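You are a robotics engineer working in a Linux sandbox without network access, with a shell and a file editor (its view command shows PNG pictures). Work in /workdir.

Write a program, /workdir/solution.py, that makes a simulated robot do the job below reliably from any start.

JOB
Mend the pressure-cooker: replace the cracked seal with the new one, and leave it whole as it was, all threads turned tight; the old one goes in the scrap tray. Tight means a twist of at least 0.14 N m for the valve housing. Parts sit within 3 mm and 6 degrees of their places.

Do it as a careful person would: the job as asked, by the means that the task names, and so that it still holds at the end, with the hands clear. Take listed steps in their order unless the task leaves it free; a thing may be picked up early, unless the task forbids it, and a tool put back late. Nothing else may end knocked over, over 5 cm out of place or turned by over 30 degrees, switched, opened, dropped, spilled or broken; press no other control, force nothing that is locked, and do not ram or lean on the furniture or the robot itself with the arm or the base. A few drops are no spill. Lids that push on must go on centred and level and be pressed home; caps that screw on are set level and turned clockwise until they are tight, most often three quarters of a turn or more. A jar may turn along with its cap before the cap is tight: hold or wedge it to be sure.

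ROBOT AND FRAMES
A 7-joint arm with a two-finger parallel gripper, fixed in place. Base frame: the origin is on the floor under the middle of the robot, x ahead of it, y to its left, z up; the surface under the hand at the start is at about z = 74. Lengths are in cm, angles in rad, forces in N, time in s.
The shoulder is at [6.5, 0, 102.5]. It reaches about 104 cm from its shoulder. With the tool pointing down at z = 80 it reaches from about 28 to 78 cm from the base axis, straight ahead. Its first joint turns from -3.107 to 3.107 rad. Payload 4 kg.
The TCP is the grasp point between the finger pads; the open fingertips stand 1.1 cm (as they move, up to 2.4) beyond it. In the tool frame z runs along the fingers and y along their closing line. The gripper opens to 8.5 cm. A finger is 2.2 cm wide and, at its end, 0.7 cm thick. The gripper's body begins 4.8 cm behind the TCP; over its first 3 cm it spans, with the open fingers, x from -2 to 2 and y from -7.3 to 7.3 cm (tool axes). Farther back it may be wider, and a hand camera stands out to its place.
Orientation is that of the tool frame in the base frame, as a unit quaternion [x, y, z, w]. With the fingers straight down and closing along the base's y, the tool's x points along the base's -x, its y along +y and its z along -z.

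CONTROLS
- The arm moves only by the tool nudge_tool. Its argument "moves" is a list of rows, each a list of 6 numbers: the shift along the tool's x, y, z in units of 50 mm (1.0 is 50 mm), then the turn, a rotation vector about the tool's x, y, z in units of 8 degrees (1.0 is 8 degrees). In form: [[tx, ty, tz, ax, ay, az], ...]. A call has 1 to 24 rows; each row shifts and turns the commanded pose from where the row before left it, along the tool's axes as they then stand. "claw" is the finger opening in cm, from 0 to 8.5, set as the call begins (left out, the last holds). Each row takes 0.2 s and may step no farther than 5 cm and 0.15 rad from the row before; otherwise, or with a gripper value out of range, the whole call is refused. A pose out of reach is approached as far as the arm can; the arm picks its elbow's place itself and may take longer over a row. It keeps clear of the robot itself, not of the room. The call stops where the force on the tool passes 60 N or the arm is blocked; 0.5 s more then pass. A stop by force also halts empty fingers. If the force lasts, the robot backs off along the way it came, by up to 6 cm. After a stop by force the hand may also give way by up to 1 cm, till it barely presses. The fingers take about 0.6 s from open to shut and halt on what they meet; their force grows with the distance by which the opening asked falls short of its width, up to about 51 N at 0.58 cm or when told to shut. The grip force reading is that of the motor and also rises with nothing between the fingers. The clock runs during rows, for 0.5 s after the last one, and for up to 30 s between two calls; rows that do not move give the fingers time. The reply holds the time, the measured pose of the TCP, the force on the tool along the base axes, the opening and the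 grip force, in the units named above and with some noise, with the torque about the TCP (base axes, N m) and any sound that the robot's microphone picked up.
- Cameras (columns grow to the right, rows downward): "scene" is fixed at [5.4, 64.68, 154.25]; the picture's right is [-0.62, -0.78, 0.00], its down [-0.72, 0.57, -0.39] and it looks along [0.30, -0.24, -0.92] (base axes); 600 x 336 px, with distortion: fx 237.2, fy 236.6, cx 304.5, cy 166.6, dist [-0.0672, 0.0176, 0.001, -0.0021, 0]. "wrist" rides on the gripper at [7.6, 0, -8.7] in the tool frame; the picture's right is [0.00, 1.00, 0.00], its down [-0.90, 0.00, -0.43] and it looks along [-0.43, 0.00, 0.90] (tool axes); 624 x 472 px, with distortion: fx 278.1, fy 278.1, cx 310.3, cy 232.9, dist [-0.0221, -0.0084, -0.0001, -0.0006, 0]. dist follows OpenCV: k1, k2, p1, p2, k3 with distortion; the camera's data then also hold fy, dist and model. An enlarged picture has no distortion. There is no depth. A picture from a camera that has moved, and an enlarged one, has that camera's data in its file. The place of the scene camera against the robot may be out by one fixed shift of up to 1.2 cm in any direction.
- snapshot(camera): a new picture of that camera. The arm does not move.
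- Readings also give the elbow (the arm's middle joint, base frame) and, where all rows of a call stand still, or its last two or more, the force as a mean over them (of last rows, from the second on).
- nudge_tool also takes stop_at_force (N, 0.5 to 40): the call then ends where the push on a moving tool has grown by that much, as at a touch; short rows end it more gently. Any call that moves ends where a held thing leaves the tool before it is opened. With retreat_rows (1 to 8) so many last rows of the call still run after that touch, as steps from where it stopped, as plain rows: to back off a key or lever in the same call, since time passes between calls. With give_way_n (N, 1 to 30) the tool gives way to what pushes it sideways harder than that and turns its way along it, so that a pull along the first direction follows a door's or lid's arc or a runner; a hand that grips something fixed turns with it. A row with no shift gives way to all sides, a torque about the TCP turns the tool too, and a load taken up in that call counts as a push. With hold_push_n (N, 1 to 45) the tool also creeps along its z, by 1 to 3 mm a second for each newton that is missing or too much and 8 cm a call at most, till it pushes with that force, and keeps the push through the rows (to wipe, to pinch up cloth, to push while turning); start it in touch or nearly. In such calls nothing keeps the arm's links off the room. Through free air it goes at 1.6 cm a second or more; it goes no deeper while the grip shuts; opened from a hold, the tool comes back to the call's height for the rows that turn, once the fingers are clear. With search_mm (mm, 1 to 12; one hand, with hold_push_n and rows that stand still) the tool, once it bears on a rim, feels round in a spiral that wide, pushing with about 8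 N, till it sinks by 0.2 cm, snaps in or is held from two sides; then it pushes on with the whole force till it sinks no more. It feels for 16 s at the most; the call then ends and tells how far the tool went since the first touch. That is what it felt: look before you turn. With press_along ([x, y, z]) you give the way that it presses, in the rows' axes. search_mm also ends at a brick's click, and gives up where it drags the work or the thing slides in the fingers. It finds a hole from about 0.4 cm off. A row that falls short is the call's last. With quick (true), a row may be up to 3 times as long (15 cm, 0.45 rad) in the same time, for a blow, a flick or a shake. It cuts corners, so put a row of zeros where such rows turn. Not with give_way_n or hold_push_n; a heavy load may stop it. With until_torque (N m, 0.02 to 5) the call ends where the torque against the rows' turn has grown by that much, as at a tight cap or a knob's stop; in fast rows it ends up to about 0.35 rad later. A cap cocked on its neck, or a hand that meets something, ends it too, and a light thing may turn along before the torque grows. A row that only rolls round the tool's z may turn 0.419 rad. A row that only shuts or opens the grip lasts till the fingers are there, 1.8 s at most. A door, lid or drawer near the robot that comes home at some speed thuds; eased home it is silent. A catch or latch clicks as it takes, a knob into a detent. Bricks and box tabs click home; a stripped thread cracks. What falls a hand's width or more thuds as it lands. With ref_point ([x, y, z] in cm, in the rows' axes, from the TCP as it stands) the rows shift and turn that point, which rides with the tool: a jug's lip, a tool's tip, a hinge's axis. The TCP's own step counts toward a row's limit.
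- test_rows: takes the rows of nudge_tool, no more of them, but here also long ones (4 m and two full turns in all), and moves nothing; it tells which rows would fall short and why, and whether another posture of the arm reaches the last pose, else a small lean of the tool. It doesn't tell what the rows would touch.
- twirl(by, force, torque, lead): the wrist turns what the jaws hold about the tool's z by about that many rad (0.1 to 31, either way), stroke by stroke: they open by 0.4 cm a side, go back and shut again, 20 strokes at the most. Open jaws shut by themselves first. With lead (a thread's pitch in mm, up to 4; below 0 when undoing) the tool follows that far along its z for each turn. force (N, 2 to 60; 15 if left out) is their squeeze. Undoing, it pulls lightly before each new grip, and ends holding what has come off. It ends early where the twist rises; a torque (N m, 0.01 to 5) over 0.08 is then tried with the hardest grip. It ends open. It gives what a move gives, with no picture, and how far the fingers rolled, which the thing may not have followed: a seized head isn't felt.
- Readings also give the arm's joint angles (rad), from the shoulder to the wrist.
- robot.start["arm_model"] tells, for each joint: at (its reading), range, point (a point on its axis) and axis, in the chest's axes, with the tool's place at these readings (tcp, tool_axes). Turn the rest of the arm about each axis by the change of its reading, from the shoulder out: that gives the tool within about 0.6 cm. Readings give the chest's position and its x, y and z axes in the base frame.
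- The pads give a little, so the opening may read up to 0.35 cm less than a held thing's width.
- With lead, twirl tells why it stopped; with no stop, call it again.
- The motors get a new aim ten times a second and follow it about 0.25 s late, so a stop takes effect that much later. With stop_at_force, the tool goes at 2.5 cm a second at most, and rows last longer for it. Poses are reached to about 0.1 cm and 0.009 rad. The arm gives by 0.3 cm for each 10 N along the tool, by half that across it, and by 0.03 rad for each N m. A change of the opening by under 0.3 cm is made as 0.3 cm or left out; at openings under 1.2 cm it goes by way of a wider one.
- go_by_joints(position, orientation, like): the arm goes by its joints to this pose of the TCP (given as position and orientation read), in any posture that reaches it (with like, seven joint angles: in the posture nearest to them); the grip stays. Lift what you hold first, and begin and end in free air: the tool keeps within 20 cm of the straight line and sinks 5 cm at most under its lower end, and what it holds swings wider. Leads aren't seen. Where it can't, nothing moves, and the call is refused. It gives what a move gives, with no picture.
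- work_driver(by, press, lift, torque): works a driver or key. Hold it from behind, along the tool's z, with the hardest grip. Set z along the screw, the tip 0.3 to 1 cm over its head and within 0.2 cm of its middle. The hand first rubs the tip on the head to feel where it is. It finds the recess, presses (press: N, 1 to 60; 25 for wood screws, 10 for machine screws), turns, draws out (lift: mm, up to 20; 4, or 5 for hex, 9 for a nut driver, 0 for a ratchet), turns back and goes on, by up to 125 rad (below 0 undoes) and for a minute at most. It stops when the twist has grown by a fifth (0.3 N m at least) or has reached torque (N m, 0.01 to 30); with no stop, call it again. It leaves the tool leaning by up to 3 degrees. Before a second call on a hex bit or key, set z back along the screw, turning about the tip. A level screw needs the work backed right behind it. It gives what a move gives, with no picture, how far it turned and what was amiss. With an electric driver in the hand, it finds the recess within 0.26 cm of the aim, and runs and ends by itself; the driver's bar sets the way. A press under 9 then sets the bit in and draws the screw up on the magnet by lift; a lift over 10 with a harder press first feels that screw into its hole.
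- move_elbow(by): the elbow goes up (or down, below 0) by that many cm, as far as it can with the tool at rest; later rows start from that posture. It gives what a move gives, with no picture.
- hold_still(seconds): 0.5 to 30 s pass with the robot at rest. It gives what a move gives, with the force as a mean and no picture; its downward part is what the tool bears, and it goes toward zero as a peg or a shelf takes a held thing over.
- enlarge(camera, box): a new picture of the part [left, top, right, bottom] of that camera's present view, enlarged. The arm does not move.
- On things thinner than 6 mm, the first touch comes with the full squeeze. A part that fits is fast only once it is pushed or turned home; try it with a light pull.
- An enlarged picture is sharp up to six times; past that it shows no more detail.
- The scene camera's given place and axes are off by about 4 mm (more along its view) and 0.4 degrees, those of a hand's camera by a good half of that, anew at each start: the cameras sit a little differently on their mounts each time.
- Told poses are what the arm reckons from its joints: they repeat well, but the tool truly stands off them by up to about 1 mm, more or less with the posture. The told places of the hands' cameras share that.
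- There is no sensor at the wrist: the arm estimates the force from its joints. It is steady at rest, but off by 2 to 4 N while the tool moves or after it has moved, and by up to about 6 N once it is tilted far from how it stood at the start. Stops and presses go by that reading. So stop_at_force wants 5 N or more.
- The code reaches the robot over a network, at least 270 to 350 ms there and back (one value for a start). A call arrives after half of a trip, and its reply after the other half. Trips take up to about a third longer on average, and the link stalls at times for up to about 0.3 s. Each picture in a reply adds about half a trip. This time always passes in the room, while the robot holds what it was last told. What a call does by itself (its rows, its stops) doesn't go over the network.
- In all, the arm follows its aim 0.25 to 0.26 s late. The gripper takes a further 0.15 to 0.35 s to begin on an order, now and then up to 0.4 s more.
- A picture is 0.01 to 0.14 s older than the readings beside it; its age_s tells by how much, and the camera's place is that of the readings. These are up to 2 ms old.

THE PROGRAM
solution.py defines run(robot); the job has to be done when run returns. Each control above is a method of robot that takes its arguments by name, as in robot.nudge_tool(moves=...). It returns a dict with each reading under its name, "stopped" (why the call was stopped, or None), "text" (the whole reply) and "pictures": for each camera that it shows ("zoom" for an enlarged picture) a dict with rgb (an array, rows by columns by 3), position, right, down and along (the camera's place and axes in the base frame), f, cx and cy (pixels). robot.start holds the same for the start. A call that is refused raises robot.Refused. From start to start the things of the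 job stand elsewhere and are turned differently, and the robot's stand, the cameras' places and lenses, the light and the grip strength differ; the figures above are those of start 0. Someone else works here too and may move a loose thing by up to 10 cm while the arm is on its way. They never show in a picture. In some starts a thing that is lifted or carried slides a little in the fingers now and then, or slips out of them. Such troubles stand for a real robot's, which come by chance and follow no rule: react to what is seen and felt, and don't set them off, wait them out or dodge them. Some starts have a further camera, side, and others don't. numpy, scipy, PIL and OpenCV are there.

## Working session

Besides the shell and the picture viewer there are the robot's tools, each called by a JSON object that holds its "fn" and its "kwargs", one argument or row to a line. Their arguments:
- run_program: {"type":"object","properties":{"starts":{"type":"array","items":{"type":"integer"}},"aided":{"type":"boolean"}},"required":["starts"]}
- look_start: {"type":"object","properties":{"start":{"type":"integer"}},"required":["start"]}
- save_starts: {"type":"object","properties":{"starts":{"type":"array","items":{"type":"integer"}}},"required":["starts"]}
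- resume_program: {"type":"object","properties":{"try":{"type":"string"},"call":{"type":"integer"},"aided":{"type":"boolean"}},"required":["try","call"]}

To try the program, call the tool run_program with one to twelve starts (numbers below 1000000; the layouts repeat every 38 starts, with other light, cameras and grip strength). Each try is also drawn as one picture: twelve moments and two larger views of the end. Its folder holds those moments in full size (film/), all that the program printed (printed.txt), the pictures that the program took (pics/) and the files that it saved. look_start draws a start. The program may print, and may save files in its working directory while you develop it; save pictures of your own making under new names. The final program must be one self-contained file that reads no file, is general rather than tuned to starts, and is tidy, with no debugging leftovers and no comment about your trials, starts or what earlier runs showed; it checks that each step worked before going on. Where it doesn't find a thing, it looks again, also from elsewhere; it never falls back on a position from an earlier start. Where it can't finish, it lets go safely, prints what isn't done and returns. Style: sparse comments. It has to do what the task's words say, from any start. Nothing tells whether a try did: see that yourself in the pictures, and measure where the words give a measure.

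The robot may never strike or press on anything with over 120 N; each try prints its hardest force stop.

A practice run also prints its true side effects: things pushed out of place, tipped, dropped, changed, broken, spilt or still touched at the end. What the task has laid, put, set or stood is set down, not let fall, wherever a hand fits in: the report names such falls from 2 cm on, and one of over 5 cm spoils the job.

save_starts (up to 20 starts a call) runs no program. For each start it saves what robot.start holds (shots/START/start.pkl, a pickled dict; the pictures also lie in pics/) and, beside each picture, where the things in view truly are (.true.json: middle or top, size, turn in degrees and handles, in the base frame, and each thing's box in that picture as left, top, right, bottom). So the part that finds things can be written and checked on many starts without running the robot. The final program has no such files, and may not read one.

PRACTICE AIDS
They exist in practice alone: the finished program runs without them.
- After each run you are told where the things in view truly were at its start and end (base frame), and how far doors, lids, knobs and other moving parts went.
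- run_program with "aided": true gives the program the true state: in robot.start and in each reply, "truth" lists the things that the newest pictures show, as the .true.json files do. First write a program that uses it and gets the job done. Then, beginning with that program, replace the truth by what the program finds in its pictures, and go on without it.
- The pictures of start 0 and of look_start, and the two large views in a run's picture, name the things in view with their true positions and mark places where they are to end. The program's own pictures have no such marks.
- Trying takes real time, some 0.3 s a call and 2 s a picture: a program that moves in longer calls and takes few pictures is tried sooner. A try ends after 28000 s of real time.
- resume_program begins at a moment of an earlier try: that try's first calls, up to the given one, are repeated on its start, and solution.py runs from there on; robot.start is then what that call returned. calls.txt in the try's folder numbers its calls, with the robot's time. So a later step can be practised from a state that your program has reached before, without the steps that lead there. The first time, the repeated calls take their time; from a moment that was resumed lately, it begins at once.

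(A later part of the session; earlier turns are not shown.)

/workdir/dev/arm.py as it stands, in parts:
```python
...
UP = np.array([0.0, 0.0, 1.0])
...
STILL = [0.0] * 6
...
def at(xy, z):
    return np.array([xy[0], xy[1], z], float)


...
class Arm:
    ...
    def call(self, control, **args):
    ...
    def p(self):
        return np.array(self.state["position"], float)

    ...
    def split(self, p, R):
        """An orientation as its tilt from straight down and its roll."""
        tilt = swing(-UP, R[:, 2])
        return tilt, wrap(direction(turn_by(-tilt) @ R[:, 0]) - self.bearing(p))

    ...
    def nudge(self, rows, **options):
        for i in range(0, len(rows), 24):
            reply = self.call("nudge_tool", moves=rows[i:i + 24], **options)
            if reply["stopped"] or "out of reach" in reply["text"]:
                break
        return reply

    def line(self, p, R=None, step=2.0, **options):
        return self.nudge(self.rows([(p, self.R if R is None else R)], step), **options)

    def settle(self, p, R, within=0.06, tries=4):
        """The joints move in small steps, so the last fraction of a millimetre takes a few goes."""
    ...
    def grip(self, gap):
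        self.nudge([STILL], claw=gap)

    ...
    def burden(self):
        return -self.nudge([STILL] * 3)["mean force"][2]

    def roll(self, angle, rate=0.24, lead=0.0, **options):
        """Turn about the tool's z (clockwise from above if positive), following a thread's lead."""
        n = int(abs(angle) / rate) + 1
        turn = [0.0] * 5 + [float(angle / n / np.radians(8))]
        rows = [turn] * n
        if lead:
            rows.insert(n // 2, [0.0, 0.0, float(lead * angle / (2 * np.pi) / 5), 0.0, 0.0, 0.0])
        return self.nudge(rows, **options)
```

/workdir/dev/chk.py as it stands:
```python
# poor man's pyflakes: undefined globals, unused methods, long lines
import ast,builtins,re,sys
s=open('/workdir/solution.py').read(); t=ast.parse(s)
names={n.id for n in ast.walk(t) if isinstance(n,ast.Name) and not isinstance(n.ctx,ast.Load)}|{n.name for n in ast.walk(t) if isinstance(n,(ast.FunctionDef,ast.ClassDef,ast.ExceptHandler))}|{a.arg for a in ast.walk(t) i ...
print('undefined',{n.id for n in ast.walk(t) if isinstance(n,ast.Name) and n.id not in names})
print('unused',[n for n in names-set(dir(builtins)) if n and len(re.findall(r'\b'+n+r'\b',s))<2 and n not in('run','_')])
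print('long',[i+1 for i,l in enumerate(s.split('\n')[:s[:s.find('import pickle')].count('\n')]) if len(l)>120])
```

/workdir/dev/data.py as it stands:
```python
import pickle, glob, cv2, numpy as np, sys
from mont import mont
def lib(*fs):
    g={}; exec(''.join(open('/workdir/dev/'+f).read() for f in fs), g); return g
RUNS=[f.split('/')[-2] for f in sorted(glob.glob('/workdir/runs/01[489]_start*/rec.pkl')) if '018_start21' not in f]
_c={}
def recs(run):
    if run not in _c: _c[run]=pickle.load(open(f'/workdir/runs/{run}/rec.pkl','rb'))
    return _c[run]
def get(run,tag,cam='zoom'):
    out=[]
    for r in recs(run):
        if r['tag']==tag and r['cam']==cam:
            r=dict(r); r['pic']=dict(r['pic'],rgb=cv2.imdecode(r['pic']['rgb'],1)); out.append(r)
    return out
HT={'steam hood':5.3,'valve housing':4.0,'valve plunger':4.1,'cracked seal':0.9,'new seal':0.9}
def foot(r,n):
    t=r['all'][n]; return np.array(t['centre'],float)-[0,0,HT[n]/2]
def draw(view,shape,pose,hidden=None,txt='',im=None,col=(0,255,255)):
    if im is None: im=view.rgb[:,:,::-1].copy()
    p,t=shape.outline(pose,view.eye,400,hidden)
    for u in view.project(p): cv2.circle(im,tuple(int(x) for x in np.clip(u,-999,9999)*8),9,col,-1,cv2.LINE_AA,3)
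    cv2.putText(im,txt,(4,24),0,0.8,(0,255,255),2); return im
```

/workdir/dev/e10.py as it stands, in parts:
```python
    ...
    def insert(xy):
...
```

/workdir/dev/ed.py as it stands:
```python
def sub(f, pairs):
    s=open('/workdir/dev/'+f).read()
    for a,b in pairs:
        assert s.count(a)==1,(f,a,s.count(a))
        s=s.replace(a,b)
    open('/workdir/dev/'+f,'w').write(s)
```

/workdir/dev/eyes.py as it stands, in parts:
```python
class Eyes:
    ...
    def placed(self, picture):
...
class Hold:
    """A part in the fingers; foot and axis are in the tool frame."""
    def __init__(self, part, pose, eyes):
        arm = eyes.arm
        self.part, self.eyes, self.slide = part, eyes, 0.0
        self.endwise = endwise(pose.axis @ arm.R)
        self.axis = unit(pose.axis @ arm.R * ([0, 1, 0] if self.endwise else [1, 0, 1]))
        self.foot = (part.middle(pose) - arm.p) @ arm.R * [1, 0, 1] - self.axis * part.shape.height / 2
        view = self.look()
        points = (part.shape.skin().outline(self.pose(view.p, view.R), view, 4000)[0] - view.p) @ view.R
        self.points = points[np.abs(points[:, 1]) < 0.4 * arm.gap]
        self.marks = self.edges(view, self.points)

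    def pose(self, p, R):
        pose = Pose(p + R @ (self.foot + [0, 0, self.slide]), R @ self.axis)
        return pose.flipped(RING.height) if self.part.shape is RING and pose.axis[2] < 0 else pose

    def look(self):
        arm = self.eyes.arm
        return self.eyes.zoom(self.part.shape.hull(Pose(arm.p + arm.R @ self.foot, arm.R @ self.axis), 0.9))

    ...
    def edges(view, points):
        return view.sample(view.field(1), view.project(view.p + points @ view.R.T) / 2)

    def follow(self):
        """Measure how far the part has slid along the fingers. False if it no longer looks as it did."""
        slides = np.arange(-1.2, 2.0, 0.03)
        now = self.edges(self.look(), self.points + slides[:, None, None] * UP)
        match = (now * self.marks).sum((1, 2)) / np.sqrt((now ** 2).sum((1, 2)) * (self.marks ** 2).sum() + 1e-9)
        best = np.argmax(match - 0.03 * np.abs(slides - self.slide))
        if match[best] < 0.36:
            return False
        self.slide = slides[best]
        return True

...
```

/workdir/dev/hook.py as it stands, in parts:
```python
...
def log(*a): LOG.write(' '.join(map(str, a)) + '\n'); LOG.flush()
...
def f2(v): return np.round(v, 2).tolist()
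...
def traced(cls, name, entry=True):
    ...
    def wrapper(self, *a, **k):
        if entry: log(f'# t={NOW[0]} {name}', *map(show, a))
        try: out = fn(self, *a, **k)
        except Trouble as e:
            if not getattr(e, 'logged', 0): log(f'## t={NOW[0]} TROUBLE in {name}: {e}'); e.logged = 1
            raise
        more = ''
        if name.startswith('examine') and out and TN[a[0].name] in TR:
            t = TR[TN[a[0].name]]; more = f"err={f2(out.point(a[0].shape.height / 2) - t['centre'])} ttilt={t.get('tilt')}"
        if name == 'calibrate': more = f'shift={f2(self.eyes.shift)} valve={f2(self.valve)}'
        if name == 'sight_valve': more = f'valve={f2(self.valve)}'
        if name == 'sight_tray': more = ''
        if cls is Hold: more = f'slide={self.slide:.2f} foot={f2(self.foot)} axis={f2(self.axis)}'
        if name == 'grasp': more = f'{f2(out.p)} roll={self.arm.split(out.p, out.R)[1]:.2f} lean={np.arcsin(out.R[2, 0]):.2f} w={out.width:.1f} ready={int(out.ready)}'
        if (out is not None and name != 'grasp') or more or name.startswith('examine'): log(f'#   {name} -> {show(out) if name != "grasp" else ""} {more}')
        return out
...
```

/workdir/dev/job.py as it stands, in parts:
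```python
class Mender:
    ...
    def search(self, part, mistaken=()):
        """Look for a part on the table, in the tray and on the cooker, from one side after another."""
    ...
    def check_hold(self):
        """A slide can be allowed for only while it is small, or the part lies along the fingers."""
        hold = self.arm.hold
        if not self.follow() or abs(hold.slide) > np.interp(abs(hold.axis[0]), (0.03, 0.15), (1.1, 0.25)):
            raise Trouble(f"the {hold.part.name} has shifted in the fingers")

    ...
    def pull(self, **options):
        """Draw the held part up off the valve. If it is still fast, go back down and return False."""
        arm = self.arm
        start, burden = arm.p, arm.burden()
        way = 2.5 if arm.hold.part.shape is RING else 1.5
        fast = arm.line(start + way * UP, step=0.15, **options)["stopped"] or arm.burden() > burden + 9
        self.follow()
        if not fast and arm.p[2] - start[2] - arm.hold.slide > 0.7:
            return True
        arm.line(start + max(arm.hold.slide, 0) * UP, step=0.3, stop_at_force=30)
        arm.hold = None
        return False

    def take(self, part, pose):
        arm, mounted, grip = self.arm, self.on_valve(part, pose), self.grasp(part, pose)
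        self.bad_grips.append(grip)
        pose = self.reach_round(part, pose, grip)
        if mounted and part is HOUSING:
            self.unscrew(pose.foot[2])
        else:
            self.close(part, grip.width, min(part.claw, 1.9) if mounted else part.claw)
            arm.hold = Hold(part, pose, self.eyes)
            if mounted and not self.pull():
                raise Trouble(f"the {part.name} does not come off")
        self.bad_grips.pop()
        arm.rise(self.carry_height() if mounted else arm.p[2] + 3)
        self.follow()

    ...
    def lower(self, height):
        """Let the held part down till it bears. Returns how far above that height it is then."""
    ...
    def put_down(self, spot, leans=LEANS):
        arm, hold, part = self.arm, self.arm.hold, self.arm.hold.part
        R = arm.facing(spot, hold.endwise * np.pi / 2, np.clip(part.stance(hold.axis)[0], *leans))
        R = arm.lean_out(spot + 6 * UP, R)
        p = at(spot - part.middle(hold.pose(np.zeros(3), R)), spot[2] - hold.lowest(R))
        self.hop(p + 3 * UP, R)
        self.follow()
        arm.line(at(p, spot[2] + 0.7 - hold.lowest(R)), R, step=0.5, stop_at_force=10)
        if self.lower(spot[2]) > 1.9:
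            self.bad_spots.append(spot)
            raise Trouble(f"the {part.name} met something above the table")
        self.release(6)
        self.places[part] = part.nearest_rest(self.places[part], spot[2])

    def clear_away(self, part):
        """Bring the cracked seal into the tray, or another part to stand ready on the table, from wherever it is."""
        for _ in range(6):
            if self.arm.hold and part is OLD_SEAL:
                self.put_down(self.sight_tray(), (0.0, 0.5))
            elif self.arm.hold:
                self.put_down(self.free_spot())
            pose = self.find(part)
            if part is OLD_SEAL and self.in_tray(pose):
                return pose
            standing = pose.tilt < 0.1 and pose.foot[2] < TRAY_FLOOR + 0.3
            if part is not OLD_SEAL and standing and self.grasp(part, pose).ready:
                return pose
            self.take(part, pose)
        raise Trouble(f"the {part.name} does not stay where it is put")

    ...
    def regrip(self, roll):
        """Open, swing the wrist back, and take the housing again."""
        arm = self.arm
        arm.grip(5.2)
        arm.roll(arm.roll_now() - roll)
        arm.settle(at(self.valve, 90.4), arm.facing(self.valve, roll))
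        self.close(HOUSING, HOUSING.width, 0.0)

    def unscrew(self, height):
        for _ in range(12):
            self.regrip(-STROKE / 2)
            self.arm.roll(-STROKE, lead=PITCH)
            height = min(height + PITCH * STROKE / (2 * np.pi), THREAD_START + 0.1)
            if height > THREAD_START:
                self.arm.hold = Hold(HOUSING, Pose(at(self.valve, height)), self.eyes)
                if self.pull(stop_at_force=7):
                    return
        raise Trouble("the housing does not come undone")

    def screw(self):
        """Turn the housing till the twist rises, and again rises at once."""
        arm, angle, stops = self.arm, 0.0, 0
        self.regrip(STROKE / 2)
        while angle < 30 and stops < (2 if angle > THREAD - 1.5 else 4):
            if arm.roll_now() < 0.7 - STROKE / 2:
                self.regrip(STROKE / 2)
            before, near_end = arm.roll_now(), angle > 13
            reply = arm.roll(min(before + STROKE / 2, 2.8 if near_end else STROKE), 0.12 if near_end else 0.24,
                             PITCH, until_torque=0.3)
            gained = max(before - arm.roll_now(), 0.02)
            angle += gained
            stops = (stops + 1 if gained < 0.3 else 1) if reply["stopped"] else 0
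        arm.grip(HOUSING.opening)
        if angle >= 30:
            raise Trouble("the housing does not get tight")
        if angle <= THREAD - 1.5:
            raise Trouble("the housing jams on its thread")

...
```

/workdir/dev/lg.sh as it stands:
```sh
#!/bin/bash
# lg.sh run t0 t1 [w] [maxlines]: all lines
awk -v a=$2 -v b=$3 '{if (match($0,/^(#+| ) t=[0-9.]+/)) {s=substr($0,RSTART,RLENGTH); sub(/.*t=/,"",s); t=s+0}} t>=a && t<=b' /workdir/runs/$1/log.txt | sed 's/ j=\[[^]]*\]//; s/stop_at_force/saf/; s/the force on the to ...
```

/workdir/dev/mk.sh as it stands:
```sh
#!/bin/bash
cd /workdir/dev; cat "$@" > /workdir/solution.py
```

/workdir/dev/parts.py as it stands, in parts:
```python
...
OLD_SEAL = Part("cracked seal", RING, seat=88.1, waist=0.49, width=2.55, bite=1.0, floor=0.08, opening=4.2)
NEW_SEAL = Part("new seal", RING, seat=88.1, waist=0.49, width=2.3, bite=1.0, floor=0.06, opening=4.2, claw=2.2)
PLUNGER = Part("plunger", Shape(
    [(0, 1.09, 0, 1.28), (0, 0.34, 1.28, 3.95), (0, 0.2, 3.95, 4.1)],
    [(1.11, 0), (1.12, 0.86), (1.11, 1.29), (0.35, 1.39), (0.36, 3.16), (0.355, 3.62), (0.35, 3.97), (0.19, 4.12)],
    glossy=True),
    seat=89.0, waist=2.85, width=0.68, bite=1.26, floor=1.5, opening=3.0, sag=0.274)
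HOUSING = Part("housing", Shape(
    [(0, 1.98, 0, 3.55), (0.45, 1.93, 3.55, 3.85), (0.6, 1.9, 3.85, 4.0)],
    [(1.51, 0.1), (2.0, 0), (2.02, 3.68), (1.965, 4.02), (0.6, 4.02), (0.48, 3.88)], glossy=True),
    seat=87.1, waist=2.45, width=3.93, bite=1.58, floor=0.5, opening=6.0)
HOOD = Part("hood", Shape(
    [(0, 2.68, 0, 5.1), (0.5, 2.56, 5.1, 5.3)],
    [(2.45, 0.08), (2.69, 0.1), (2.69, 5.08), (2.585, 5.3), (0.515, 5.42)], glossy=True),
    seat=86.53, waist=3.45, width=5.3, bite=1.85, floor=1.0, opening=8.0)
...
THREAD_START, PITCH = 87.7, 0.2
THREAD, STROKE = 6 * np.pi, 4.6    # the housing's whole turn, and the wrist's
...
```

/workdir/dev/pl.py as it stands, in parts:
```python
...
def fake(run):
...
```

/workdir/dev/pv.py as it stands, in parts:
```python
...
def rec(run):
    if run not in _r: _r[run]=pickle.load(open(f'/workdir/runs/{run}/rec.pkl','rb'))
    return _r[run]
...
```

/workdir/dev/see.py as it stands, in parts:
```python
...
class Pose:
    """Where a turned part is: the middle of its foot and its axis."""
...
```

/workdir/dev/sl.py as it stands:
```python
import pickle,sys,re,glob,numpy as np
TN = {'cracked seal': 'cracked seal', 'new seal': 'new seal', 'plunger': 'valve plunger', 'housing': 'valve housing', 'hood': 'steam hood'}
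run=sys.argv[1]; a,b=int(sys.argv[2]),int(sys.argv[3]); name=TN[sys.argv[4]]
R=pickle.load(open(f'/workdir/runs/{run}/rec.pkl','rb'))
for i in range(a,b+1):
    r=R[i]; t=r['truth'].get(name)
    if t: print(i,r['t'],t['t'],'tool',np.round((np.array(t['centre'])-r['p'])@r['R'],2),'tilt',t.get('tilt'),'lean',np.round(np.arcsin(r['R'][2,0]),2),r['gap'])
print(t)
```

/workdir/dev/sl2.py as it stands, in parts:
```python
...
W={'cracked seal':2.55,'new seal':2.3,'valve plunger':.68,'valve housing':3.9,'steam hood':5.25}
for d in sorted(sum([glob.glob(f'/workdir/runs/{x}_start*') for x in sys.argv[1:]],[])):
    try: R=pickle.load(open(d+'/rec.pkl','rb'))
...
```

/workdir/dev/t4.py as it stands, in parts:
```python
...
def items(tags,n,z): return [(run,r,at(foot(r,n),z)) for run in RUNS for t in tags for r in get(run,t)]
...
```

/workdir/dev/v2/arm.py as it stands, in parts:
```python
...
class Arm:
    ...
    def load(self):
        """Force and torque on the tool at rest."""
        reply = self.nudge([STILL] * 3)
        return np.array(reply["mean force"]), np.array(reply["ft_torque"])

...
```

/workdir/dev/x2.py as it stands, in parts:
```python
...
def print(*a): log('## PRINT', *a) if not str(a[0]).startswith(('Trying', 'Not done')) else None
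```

```bash
cd /workdir/dev; python3 pv.py 3 400 031_start42:11,12,13
```

```text
(no output)
```

View /workdir/dev/m.png

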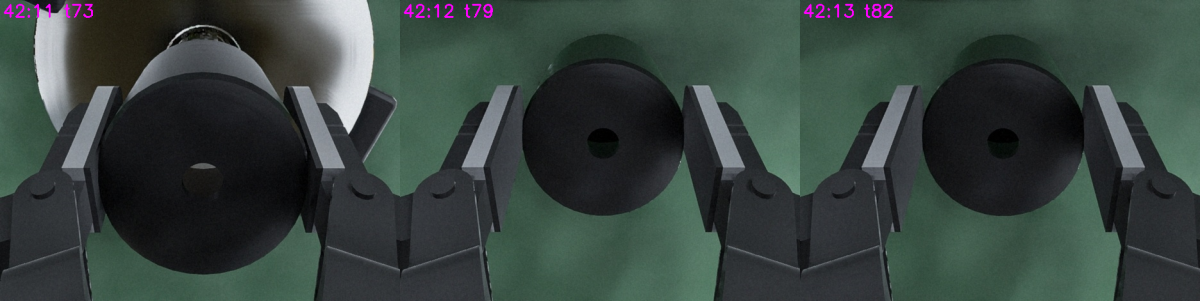

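```bash
cd /workdir/dev; python3 - <<'EOF'
import pickle
R=pickle.load(open('/workdir/runs/031_start47/rec.pkl','rb'))
last=None
for i,r in enumerate(R):
    t=r['truth'].get('pressure cooker')
    if t and t['yaw']!=last: print(i,r['t'],t['t'],t['centre'],t['yaw'],end='; '); last=t['yaw']
EOF
echo; ./lg.sh 031_start47 103 192 | grep -vE "^#  *(examine|fit)" | grep -E "nudge2|claw': 0|follow|pull|##|saf" | sed 's/, /,/g; s/stopped in row/S/; s/until_torque/ut/' | cut -c1-125 | head -40
```

```text
0 8.9 8.9 [18.7, 61.1, 81.7] 138.0; 23 223.4 223.4 [23.7, 52.7, 81.7] -73.0; 
  t=103.0 nudge13 {'saf': 12} p=[22.24,57.56,90.17] F=[-0.6,1.3,-1.4] Tz=0.04 gap=6.04 g=0.1  
  t=113.1 nudge1 {'claw': 0.0} p=[22.38,57.54,90.41] F=[0.7,3.7,-2.3] Tz=0.05 gap=3.88 g=45.6  
  t=118.3 nudge21  p=[22.29,57.52,90.56] F=[-0.9,1.9,-0.7] Tz=0.04 gap=3.88 g=45.2  
  t=124.9 nudge20  p=[22.3,57.5,90.51] F=[-0.2,0.8,-0.5] Tz=0.05 gap=5.21 g=0.0  
  t=127.0 nudge1 {'claw': 0.0} p=[22.34,57.53,90.55] F=[0.0,3.7,-2.3] Tz=-0.02 gap=3.97 g=45.8  
  t=132.4 nudge21  p=[22.32,57.53,90.68] F=[1.1,4.5,-2.1] Tz=-0.13 gap=3.97 g=45.3  
  t=138.8 nudge20  p=[22.28,57.52,90.74] F=[-0.5,-0.1,-0.9] Tz=-0.02 gap=5.24 g=0.1  
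  t=144.8 nudge1 {'claw': 0.0} p=[22.29,57.6,90.41] F=[-0.4,3.4,-1.6] Tz=0.13 gap=4.0 g=45.9  
  t=150.0 nudge21  p=[22.33,57.56,90.53] F=[0.9,2.1,-2.0] Tz=0.02 gap=4.0 g=45.4  
  t=156.4 nudge20  p=[22.23,57.56,90.55] F=[-0.6,1.1,-1.8] Tz=-0.01 gap=5.21 g=0.1  
  t=159.6 nudge1 {'claw': 0.0} p=[22.31,57.57,90.45] F=[0.8,3.6,-2.7] Tz=0.09 gap=4.0 g=45.6  
  t=164.8 nudge21  p=[22.35,57.54,90.59] F=[-0.4,2.7,-2.4] Tz=-0.1 gap=4.0 g=45.5  
  t=171.0 nudge20  p=[22.31,57.51,90.63] F=[0.7,0.3,-0.6] Tz=-0.02 gap=5.15 g=0.0  
  t=176.3 nudge1 {'claw': 0.0} p=[22.34,57.5,90.49] F=[1.5,-0.1,2.1] Tz=-0.01 gap=3.91 g=45.9  
  t=181.6 nudge21  p=[22.25,57.52,90.52] F=[-0.3,-0.4,-2.4] Tz=-0.05 gap=3.91 g=45.6  
  t=186.5 nudge11 {'saf': 7} p=[22.26,57.51,92.14] F=[-0.8,0.8,-2.5] Tz=-0.1 gap=3.91 g=45.1  
#   follow -> True slide=0.00 foot=[-0.0,-0.0,2.72] axis=[0.0,0.0,-1.0]
#   pull -> True 
## t=189.9 TROUBLE in take: the housing has slipped out
```

View /workdir/runs/031_start47/film.png

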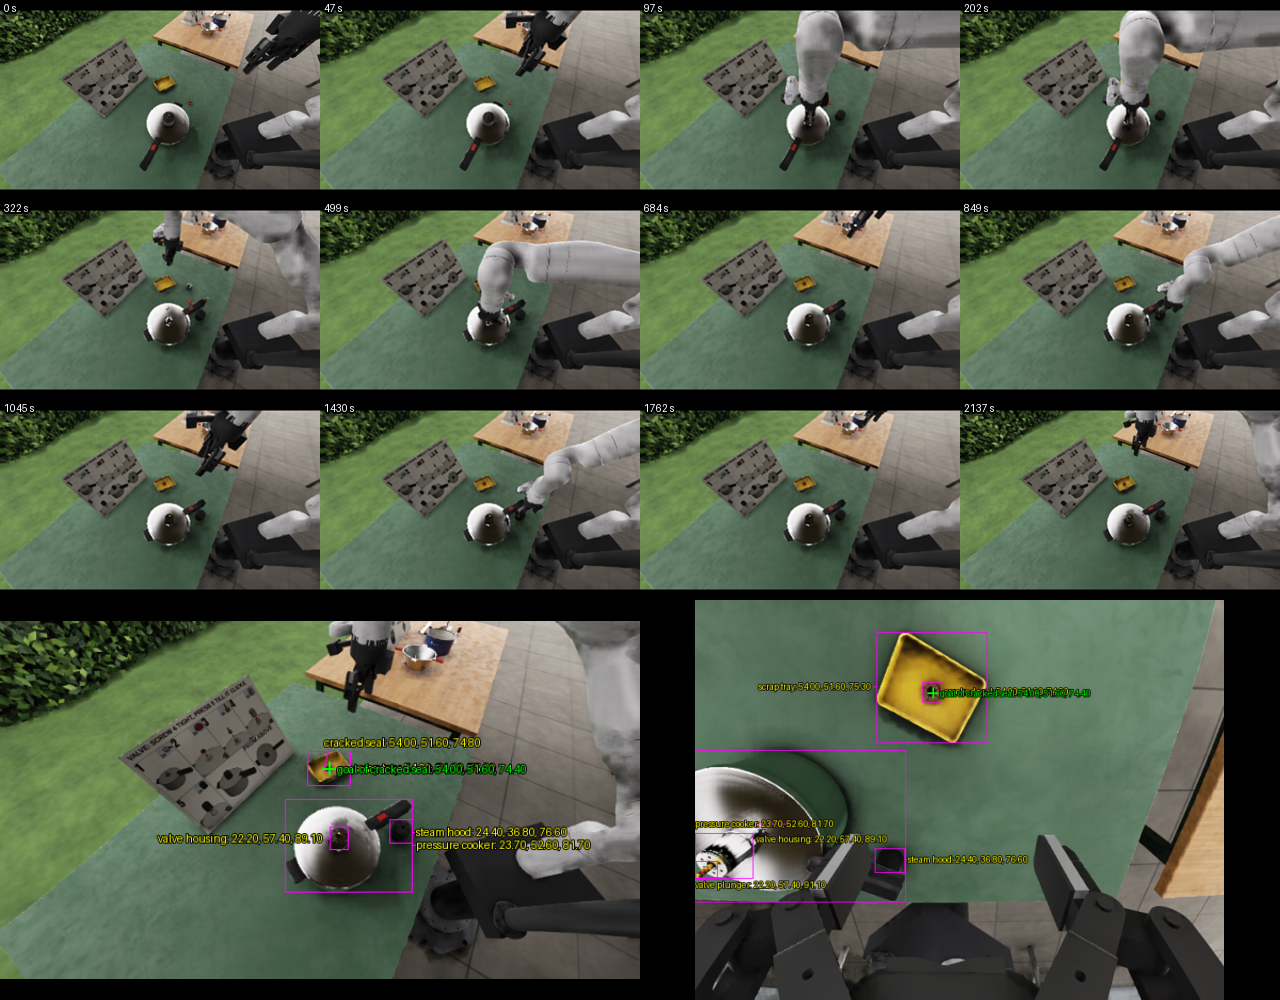

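```bash
cd /workdir/dev; ./lg.sh 031_start47 186 232 | sed 's/, /,/g; s/stopped in row/S/; s/until_torque/ut/' | cut -c1-135 | head -48; python3 sl.py 031_start47 18 25 housing | cut -c1-100; python3 pv.py 3 400 031_start47:20,21,22
```

```text
  t=186.5 nudge11 {'saf': 7} p=[22.26,57.51,92.14] F=[-0.8,0.8,-2.5] Tz=-0.1 gap=3.91 g=45.1  
  t=187.9 nudge3  p=[22.26,57.5,92.09] F=[-0.8,0.8,-2.4] Tz=-0.08 gap=3.91 g=45.6  
#   follow -> True slide=0.00 foot=[-0.0,-0.0,2.72] axis=[0.0,0.0,-1.0]
#   pull -> True 
  t=189.9 nudge_tool RAISED the housing has slipped out p=[22.24,57.48,97.72] heard=heard: pop
## t=189.9 TROUBLE in take: the housing has slipped out
# t=189.9 back_off
  t=191.7 nudge5  p=[22.23,57.48,97.72] F=[-0.3,1.3,-1.4] Tz=-0.02 gap=0.0 g=37.0  
# t=191.7 clear_away housing
# t=191.7 find housing
  t=196.3 nudge19 {'claw': 6.0} p=[22.24,57.5,97.32] F=[-0.6,-0.4,0.8] Tz=0.09 gap=6.04 g=0.0  
  t=197.4 nudge1 {'claw': 6.0} p=[22.27,57.51,96.49] F=[0.3,0.9,-1.5] Tz=0.05 gap=6.01 g=0.1  
  t=198.4 nudge1  p=[22.23,57.52,96.54] F=[0.6,-0.2,-1.4] Tz=0.06 gap=6.04 g=0.2  
   fit pic19 n=1 span=1.5 Pose([22.28,57.5,87.0] tilt 0 s=0.49) d=[0.02,-0.01,0.0]
#   examine_seated -> None 
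   fit pic20 n=35 span=2.5 Pose([22.49,58.05,88.18] tilt 5 s=0.66) d=[0.23,0.55,1.08]
#   examine -> Pose([22.49,58.05,88.18] tilt 5 s=0.66) err=[0.12,0.38,0.47] ttilt=0
  t=202.2 nudge1 {'claw': 6.0} p=[22.31,57.38,96.4] F=[0.0,0.9,-0.8] Tz=0.12 gap=6.01 g=0.1  
  t=203.2 nudge1  p=[22.31,57.4,96.42] F=[0.0,0.9,-0.9] Tz=0.11 gap=6.04 g=0.1  
   fit pic21 n=1 span=1.5 Pose([22.45,58.06,88.17] tilt 5 s=0.62) d=[-0.04,0.01,-0.01]
#   examine -> Pose([22.45,58.06,88.17] tilt 5 s=0.62) err=[0.09,0.38,0.46] ttilt=0
#   find -> Pose([22.45,58.06,88.17] tilt 5 s=0.62) 
# t=203.2 take housing Pose([22.45,58.06,88.17] tilt 5 s=0.62)
#   grasp ->  [22.38,57.84,91.26] roll=-0.00 lean=0.00 w=3.9 ready=1
  t=204.9 nudge1  p=[22.31,57.9,96.49] F=[-0.4,0.6,-1.0] Tz=0.03 gap=6.04 g=0.0  
  t=208.0 nudge11 {'saf': 12} p=[22.43,57.91,91.15] F=[0.4,-0.7,-1.0] Tz=0.0 gap=6.01 g=0.0  
   fit pic22 n=1 span=0.6 Pose([22.49,58.21,88.19] tilt 5 s=0.67) d=[0.04,0.15,0.03]
#   examine -> Pose([22.49,58.21,88.19] tilt 5 s=0.67) err=[0.13,0.53,0.48] ttilt=0
  t=209.7 nudge1  p=[22.42,57.92,91.19] F=[0.4,-0.7,-1.0] Tz=0.03 gap=6.01 g=0.0  
  t=210.7 nudge1  p=[22.45,58.01,91.14] F=[-0.5,1.7,-2.3] Tz=0.07 gap=6.01 g=0.1  
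# t=210.7 unscrew 88.19
  t=212.2 nudge1 {'claw': 5.2} p=[22.48,58.1,91.17] F=[-1.3,1.6,-1.9] Tz=0.03 gap=5.24 g=0.1  
  t=215.1 nudge10  p=[22.52,58.03,91.2] F=[-1.3,1.5,-0.8] Tz=0.13 gap=5.21 g=0.0  
  t=216.2 nudge1  p=[22.24,57.45,90.4] F=[0.4,0.4,-1.6] Tz=0.06 gap=5.21 g=0.1  
  t=218.2 nudge1 {'claw': 0.0} p=[22.34,57.5,90.38] F=[2.3,0.2,-0.8] Tz=0.08 gap=3.88 g=45.9  
  t=223.4 nudge21  p=[22.26,57.51,90.51] F=[0.1,0.2,-1.8] Tz=0.07 gap=3.91 g=45.9  
  t=225.3 nudge3  p=[22.26,57.5,90.49] F=[0.2,0.5,-1.4] Tz=0.08 gap=3.91 g=45.3  
  t=228.4 nudge11 {'saf': 7} p=[22.23,57.52,92.04] F=[-0.1,-0.2,-1.6] Tz=-0.1 gap=3.91 g=45.8  
  t=229.8 nudge3  p=[22.25,57.5,92.07] F=[0.0,0.2,-1.7] Tz=-0.09 gap=3.91 g=45.8  
#   follow -> True slide=0.00 foot=[-0.01,0.0,2.71] axis=[0.01,-0.0,-1.0]
#   pull -> True 
  t=231.7 nudge3  p=[22.21,57.48,97.74] F=[-0.3,1.2,-1.9] Tz=0.04 gap=3.91 g=45.8  
#   follow -> True slide=0.00 foot=[-0.01,0.0,2.71] axis=[0.01,-0.0,-1.0]
#   free_spot -> [46.26,35.5,74.0] 
# t=231.7 put_down [46.26,35.5,74.0]
18 187.9 187.9 tool [-0.05 -0.03  0.81] tilt 0 lean -0.0 3.91
19 198.4 198.4 tool [0.01 0.13 6.86] tilt 0 lean 0.0 6.04
20 198.4 198.4 tool [0.01 0.13 6.85] tilt 0 lean 0.0 6.04
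21 203.2 203.2 tool [0.16 0.05 6.77] tilt 0 lean -0.01 6.04
22 208.0 208.0 tool [-0.39  0.07  1.47] tilt 0 lean 0.0 6.01
23 223.4 223.4 tool [0.05 0.03 0.57] tilt 1 lean 0.0 3.91
24 229.8 229.8 tool [ 0.05 -0.    0.61] tilt 1 lean 0.0 3.91
25 231.7 231.7 tool [0.01 0.03 0.63] tilt 1 lean 0.0 3.91
{'name': 'valve housing', 'centre': [22.2, 57.5, 97.1], 'size': [4.0, 4.0, 4.0], 'yaw': -82.0, 'tilt
```

View /workdir/dev/m.png

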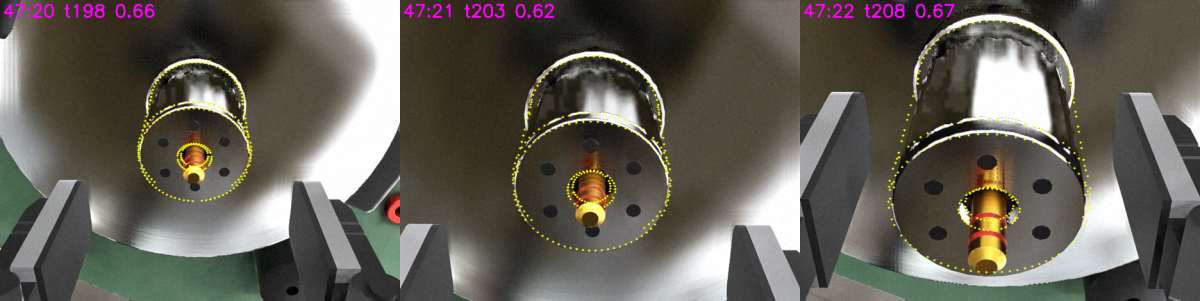

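```bash
cd /workdir/dev; grep -nE "21[0-9]\.[0-9]" ../runs/031_start47/calls.txt | cut -c1-100 | head; cat > x3.py <<'EOF'


def run(robot):
    arm = Arm(robot)
    def say(tag): print(tag, arm.state['clock'], arm.state['position'], arm.state['wrist_force'], arm.state['ft_torque'][2], arm.gap, arm.heard)
    say('start')
    b = arm.burden()
    r = arm.line(arm.p + 1.5 * UP, step=0.15, stop_at_force=7); say('pull %s' % (r['stopped'] or '')[:30]); print(arm.burden() - b)
    r = arm.line(arm.p - 2.0 * UP, step=0.3, stop_at_force=6); say('down')
    arm.grip(5.2); arm.grip(0.0); say('regrip')
    for i in range(10):
        arm.roll(-0.24)
        arm.nudge([STILL]); print(arm.state['ft_torque'][2], end=' ')
    r = arm.line(arm.p + 1.5 * UP, step=0.15, stop_at_force=7); say('pull %s' % (r['stopped'] or '')[:30]); print(arm.burden() - b)
    arm.call('snapshot', camera='scene')
EOF
./mk.sh arm.py x3.py
```

```text
114:114 210.7 s nudge_tool
115:115 212.2 s nudge_tool
116:116 215.1 s nudge_tool
117:117 216.2 s nudge_tool
118:118 218.2 s nudge_tool
693:693 1210.1 s enlarge
694:694 1211.4 s enlarge
695:695 1212.8 s enlarge
696:696 1214.2 s enlarge
697:697 1215.5 s enlarge
```

{"fn": "resume_program", "kwargs": {
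  "try": "031_start47",
  "call": 118,
  "aided": true
}}

```text
start 47: the program ran to its end; ended at 256 s after 29 calls; force stops 0; side effects: cooker housing is still touched; picture: runs/032_start47/film.png
truly, at the start (base frame, cm): pressure cooker middle [18.7, 61.1, 81.7], turned 138.0 degrees; new seal middle [35.2, 38.6, 74.4], turned 169.0 degrees; valve plunger middle [22.4, 57.7, 91.1], turned 138.0 degrees; steam hood middle [22.4, 57.7, 89.2], turned 138.0 degrees; cooker scrap top [54.0, 51.6, 74.4], turned -74.0 degrees
truly, at the end (base frame, cm): pressure cooker middle [22.3, 52.4, 81.7], turned -89.0 degrees; new seal middle [35.2, 38.6, 74.4], turned 169.0 degrees; valve plunger middle [22.2, 57.4, 91.1], turned -89.0 degrees; valve housing middle [22.2, 57.4, 89.7], turned 154.0 degrees; steam hood middle [24.4, 36.8, 76.6], turned 127.0 degrees; cooker scrap top [54.0, 51.6, 74.4], turned -74.0 degrees; scrap tray middle [54.0, 51.6, 75.3], turned -74.0 degrees
start 218.2 [22.32, 57.47, 90.37] [2.3, 0.2, -0.8] 0.08 3.88 
pull  222.6 [22.3, 57.57, 91.95] [-0.4, 1.2, -2.0] -0.05 3.88 
1.21
down 226.5 [22.33, 57.5, 90.37] [-0.3, 0.3, -0.7] 0.08 3.88 
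regrip 229.7 [22.28, 57.55, 90.4] [0.8, -0.1, -2.4] 0.07 3.88 
-0.67 -0.49 -0.22 -0.4 -0.23 -0.47 -0.23 -0.25 -0.38 -0.27 pull stopped in row 5: the force on 253.7 [22.23, 57.52, 90.34] [-1.8, 0.8, -0.3] -0.01 3.88 
-0.7000000000000001
```

```bash
cd /workdir/dev; cat > x3.py <<'EOF'


def run(robot):
    arm = Arm(robot)
    def say(tag):
        t = {x['name']: x for x in arm.call('snapshot', camera='scene').get('truth', [])}
        print(tag, arm.state['position'][2], arm.state['wrist_force'][2], arm.state['ft_torque'][2], arm.heard, t.get('pressure cooker', {}).get('yaw'))
    def steps(n, a):
        for i in range(n):
            arm.roll(a); arm.nudge([STILL]); print(arm.state['ft_torque'][2], end=' ')
    def pull():
        z = arm.p
        r = arm.line(arm.p + 1.5 * UP, step=0.15, stop_at_force=7); say('pull %s' % (r['stopped'] or '')[:20])
        r = arm.line(z - 0.4 * UP, step=0.3, stop_at_force=6); arm.grip(5.2); arm.settle(z0, arm.R); arm.grip(0.0)
    z0 = arm.p
    say('start')
    arm.line(arm.p + 0.2 * UP); say('lifted'); steps(3, -0.24); say('A'); pull()
    steps(2, -0.24); say('B stuck?')
    arm.line(arm.p + 0.2 * UP); say('lifted'); steps(3, -0.24); say('C'); pull()
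    steps(1, -0.24); say('D stuck?'); steps(4, 0.24); say('E cw'); steps(7, -0.24); say('F ccw'); pull()
EOF
./mk.sh arm.py x3.py
```

```text
(no output)
```

{"fn": "resume_program", "kwargs": {
  "try": "031_start47",
  "call": 118,
  "aided": true
}}

```text
start 47: the program ran to its end; ended at 309 s after 75 calls; force stops 0; side effects: cooker housing is still touched; picture: runs/033_start47/film.png
truly, at the start (base frame, cm): pressure cooker middle [18.7, 61.1, 81.7], turned 138.0 degrees; new seal middle [35.2, 38.6, 74.4], turned 169.0 degrees; valve plunger middle [22.4, 57.7, 91.1], turned 138.0 degrees; steam hood middle [22.4, 57.7, 89.2], turned 138.0 degrees; cooker scrap top [54.0, 51.6, 74.4], turned -74.0 degrees
truly, at the end (base frame, cm): pressure cooker middle [17.3, 56.6, 81.7], turned -171.0 degrees; new seal middle [35.2, 38.6, 74.4], turned 169.0 degrees; valve plunger middle [22.2, 57.4, 91.1], turned -171.0 degrees; valve housing middle [22.2, 57.4, 89.7], turned -179.0 degrees; steam hood middle [24.4, 36.8, 76.6], turned 127.0 degrees; cooker scrap top [54.0, 51.6, 74.4], turned -74.0 degrees; scrap tray middle [54.0, 51.6, 75.3], turned -74.0 degrees
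start 90.37 -0.8 0.08  138.0
lifted 90.37 -3.8 0.07  138.0
0.01 -0.01 0.01 A 90.53 -2.8 0.01  148.0
pull  92.11 -2.6 0.03  148.0
-0.3 -0.38 B stuck? 90.42 -3.2 -0.38  175.0
lifted 90.42 -6.2 -0.46  175.0
0.13 -0.03 0.03 C 90.6 -2.9 0.03  175.0
pull  92.15 -3.8 -0.21  175.0
-0.36 D stuck? 90.42 -0.1 -0.36  -171.0
-0.09 -0.05 0.02 -0.01 E cw 90.4 -2.0 -0.01  -171.0
0.01 -0.03 0.05 0.01 -0.04 -0.1 0.04 F ccw 90.42 -0.4 0.04  -171.0
pull  91.9 -1.6 0.02  -171.0
```

```bash
cd /workdir/dev
cat > e4.py <<'EOF'
from ed import sub
sub('arm.py', [
('''        """Turn about the tool's z (clockwise from above if positive), following a thread's lead."""
        n = int(abs(angle) / rate) + 1
        turn = [0.0] * 5 + [float(angle / n / np.radians(8))]
        rows = [turn] * n
        if lead:
            rows.insert(n // 2, [0.0, 0.0, float(lead * angle / (2 * np.pi) / 5), 0.0, 0.0, 0.0])
''', '''        """Turn about the tool's z (clockwise from above if positive). Undoing, the lead is taken up at the outset."""
        n = int(abs(angle) / rate) + 1
        rows = [[0.0] * 5 + [float(angle / n / np.radians(8))]] * n
        if lead:
            rows.insert(n // 2 if angle > 0 else 0, [0.0, 0.0, float(lead * angle / (2 * np.pi) / 5), 0.0, 0.0, 0.0])
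''')])
sub('eyes.py', [
('''        self.part, self.eyes, self.slide = part, eyes, 0.0
''', '''        self.part, self.eyes, self.slide = part, eyes, np.zeros(3)
        self.bore_at = 0.0    # how far above the table it last came to bear
'''),
('Pose(p + R @ (self.foot + [0, 0, self.slide]), R @ self.axis)', 'Pose(p + R @ (self.foot + self.slide), R @ self.axis)'),
('''        """Measure how far the part has slid along the fingers. False if it no longer looks as it did."""
        slides = np.arange(-1.2, 2.0, 0.03)
        now = self.edges(self.look(), self.points + slides[:, None, None] * UP)
''', '''        """Measure how far the part has slid, along the fingers or downward. False if it no longer looks as it did."""
        view = self.look()
        steps = np.concatenate([np.arange(-1.5, 3.3, 0.03)[:, None] * way for way in (UP, -view.R[2] * [1, 0, 1])])
        now = self.edges(view, self.points + self.slide + steps[:, None])
'''),
('np.argmax(match - 0.03 * np.abs(slides - self.slide))', 'np.argmax(match - 0.03 * np.linalg.norm(steps, axis=1))'),
('        self.slide = slides[best]\n', '        self.slide = self.slide + steps[best]\n'),
])
sub('job.py', [
('abs(hold.slide) > np.interp', 'np.linalg.norm(hold.slide) > np.interp'),
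('arm.p[2] - start[2] - arm.hold.slide > 0.7', 'arm.p[2] - start[2] - arm.hold.slide[2] > 0.7'),
('max(arm.hold.slide, 0)', 'max(arm.hold.slide[2], 0)'),
('''        if self.lower(spot[2]) > 1.9:
            self.bad_spots.append(spot)
''', '''        above = self.lower(spot[2])
        # Bearing equally high at two spots, it has slid down unseen and does stand on the table.
        if above > 1.9 and abs(above - hold.bore_at) > 0.4:
            hold.bore_at = above
            self.bad_spots.append(spot)
'''),
('''    def unscrew(self, height):
        for _ in range(12):
            self.regrip(-STROKE / 2)
            self.arm.roll(-STROKE, lead=PITCH)
            height = min(height + PITCH * STROKE / (2 * np.pi), THREAD_START + 0.1)
            if height > THREAD_START:
                self.arm.hold = Hold(HOUSING, Pose(at(self.valve, height)), self.eyes)
                if self.pull(stop_at_force=7):
                    return
        raise''', '''    def lift_housing(self):
        self.arm.hold = Hold(HOUSING, Pose(at(self.valve, THREAD_START + 0.05)), self.eyes)
        return self.pull(stop_at_force=7)

    def unscrew(self):
        """Turned back while it only rests on its thread, the housing takes the cooker along; so pull before that."""
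        for stroke in range(12):
            self.regrip(-STROKE / 2)
            if self.shaken and not stroke and self.lift_housing():
                return
            self.arm.roll(-STROKE, lead=1.5 * PITCH)
            if (self.shaken or (stroke + 1) * STROKE > THREAD - 1) and self.lift_housing():
                return
        raise'''),
('self.unscrew(pose.foot[2])', 'self.unscrew()'),
])
sub('hook.py', [('slide={self.slide:.2f}', 'slide={f2(self.slide[::2])}')])
EOF
python3 e4.py; ./dv.sh; python3 chk.py; cat > hb.py <<'EOF'
# offline: replay Hold.follow on recorded pictures
import sys,types,re
from pl import *
def replay(run):
    R=pv.rec(run); L=open(f'/workdir/runs/{run}/log.txt').read()
    m=fake(run); eyes=m.eyes
    eyes.shift=np.array(eval(re.search(r'shift=(\[.*?\])',L)[1]))
    P={'cracked seal':OLD_SEAL,'new seal':NEW_SEAL,'valve plunger':PLUNGER,'valve housing':HOUSING,'steam hood':HOOD}
    hold=None; out=[]
    for i,r in enumerate(R):
        if r['fits'] or 'dist' in r['pic'] and r['pic']['dist'] is not None: continue
        cand=[(n,p) for n,p in P.items() if n in r['truth'] and abs(r['truth'][n]['t']-r['t'])<0.1 and abs(r['gap']-p.width)<0.4 and np.linalg.norm(np.array(r['truth'][n]['centre'])-r['p'])<6]
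        if not cand: hold=None; continue
        n,part=cand[0]; t=r['truth'][n]
        arm=types.SimpleNamespace(p=r['p'],R=r['R'],gap=r['gap']); eyes.arm=arm
        v=eyes.placed(dict(r['pic'],rgb=cv2.imdecode(r['pic']['rgb'],1)[:,:,::-1])); eyes.zoom=lambda pts:v
        c=(np.array(t['centre'])-r['p'])@r['R']
        if hold is None or hold.part is not part or (i>0 and R[i-1]['fits'] and R[i-1]['gap']>r['gap']+0.5):
            if t['tilt']>10: hold=None; continue
            hold=Hold(part,Pose(np.array(t['centre'])-UP*part.shape.height/2),eyes); c0=c
        else:
            ok=hold.follow(); e=hold.slide-(c-c0)
            out.append((run,i,n,ok,hold.slide[::2].round(2),(c-c0)[::2].round(2),np.arcsin(r['R'][2,0]).round(2)))
    return out
import glob
from multiprocessing import Pool
runs=[d.split('/')[-1] for x in sys.argv[1:] for d in sorted(glob.glob(f'/workdir/runs/{x}_start*'))]
with Pool(4) as pool: res=sum(pool.map(replay,runs),[])
print(len(res)); last=None
for run,i,n,ok,s,tr,lean in res:
    if not ok or np.abs(s-tr).max()>0.22 or np.abs(s).max()>0.2:
        key=(run,n,ok,tuple((s/0.3).round()))
        if key!=last: print(run[2:].replace('_start',':'),i,n[-7:],int(ok),s,tr,lean)
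        last=key
EOF
nproc; time python3 hb.py 030 031 2>&1 | tail -45
```

```text
undefined set()
unused []
long []
2
840
0:16 54 plunger 1 [0.   1.59] [-0.37  2.11] 0.2
0:16 60 plunger 1 [-0.01  1.65] [-0.3   2.21] 0.19
0:16 61 plunger 1 [-0.01  1.62] [-0.36  2.11] 0.2
0:16 91 am hood 1 [ 0.   -0.66] [-0.16 -0.53] 0.1
0:20 22 housing 0 [0. 0.] [-0.08 -0.05] 0.01
0:20 28 plunger 1 [0.   0.96] [0.03 0.99] -0.0
0:20 34 plunger 1 [0.   0.24] [-0.02  0.32] -0.01
0:20 97 am hood 1 [0.   0.87] [0.12 0.84] 0.0
0:22 67 housing 0 [ 0.   -0.06] [-0.09  0.  ] 0.05
0:25 23 housing 1 [0. 0.] [0.23 0.06] 0.01
0:25 69 housing 0 [0. 0.] [-0.04 -0.05] 0.2
0:26 20 housing 0 [0. 0.] [0.16 0.  ] 0.01
0:26 51 ew seal 1 [0.   0.36] [0.08 0.41] -0.0
0:26 79 am hood 1 [ 0.   -0.45] [-0.03 -0.37] 0.0
0:29 23 housing 0 [0. 0.] [-0.08  0.62] 0.0
0:29 24 housing 1 [0.   0.63] [-0.    0.65] 0.0
0:29 70 housing 0 [0. 0.] [0.03 0.01] -0.0
1:40 21 housing 1 [-0.   -0.24] [ 0.   -0.24] -0.0
1:40 24 housing 0 [-0.   -0.15] [ 0.   -0.23] -0.0
1:42 12 am hood 1 [-0.25  0.83] [-1.05  2.71] 0.3
1:42 18 am hood 0 [-0.3   0.89] [-1.29  2.57] 0.3
1:42 27 am hood 1 [-0.3  -0.31] [-1.43  1.76] 0.3
1:42 28 am hood 0 [-0.3  -0.31] [-1.63  1.62] 0.31
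1:42 38 am hood 1 [-0.3  -1.03] [-1.97  1.42] 0.3
1:42 39 am hood 0 [-0.3  -1.03] [-1.97  1.5 ] 0.3
1:44 15 am hood 1 [ 0.   -0.48] [-0.04 -0.37] 0.06
1:44 87 am hood 1 [0.   0.57] [-0.01  0.58] 0.0
1:46 20 housing 1 [0. 0.] [-0.27  0.04] 0.0
1:46 21 housing 0 [0. 0.] [-0.22  0.01] 0.01
1:48 71 housing 0 [0. 0.] [-0.04  0.07] 0.01
1:72 22 housing 0 [0. 0.] [-0.08 -0.04] -0.0
1:75 21 housing 1 [ 0.   -0.03] [-0.24 -0.02] -0.01
real	0m19.110s
user	0m33.515s
sys	0m3.669s
```

```bash
cd /workdir/dev; grep -c "follow -> False" ../runs/03[01]_start*/log.txt | sed 's/.*runs.//; s/.log.txt//' | tr '\n' ' '; echo; grep -B3 "follow -> False" ../runs/030_start29/log.txt | cut -c1-120 | head -12; python3 pv.py 4 300 030_start29:21,22,23,24,69,70,71,72
```

```text
030_start14:0 030_start16:0 030_start20:1 030_start22:1 030_start24:0 030_start25:0 030_start26:2 030_start28:0 030_start29:0 030_start30:0 030_start31:0 030_start33:1 031_start38:0 031_start39:0 031_start40:0 031_start41:0 031_start42:28 031_start44:0 031_start46:0 031_start47:0 031_start48:1 031_start72:2 031_start73:0 031_start75:0 
```

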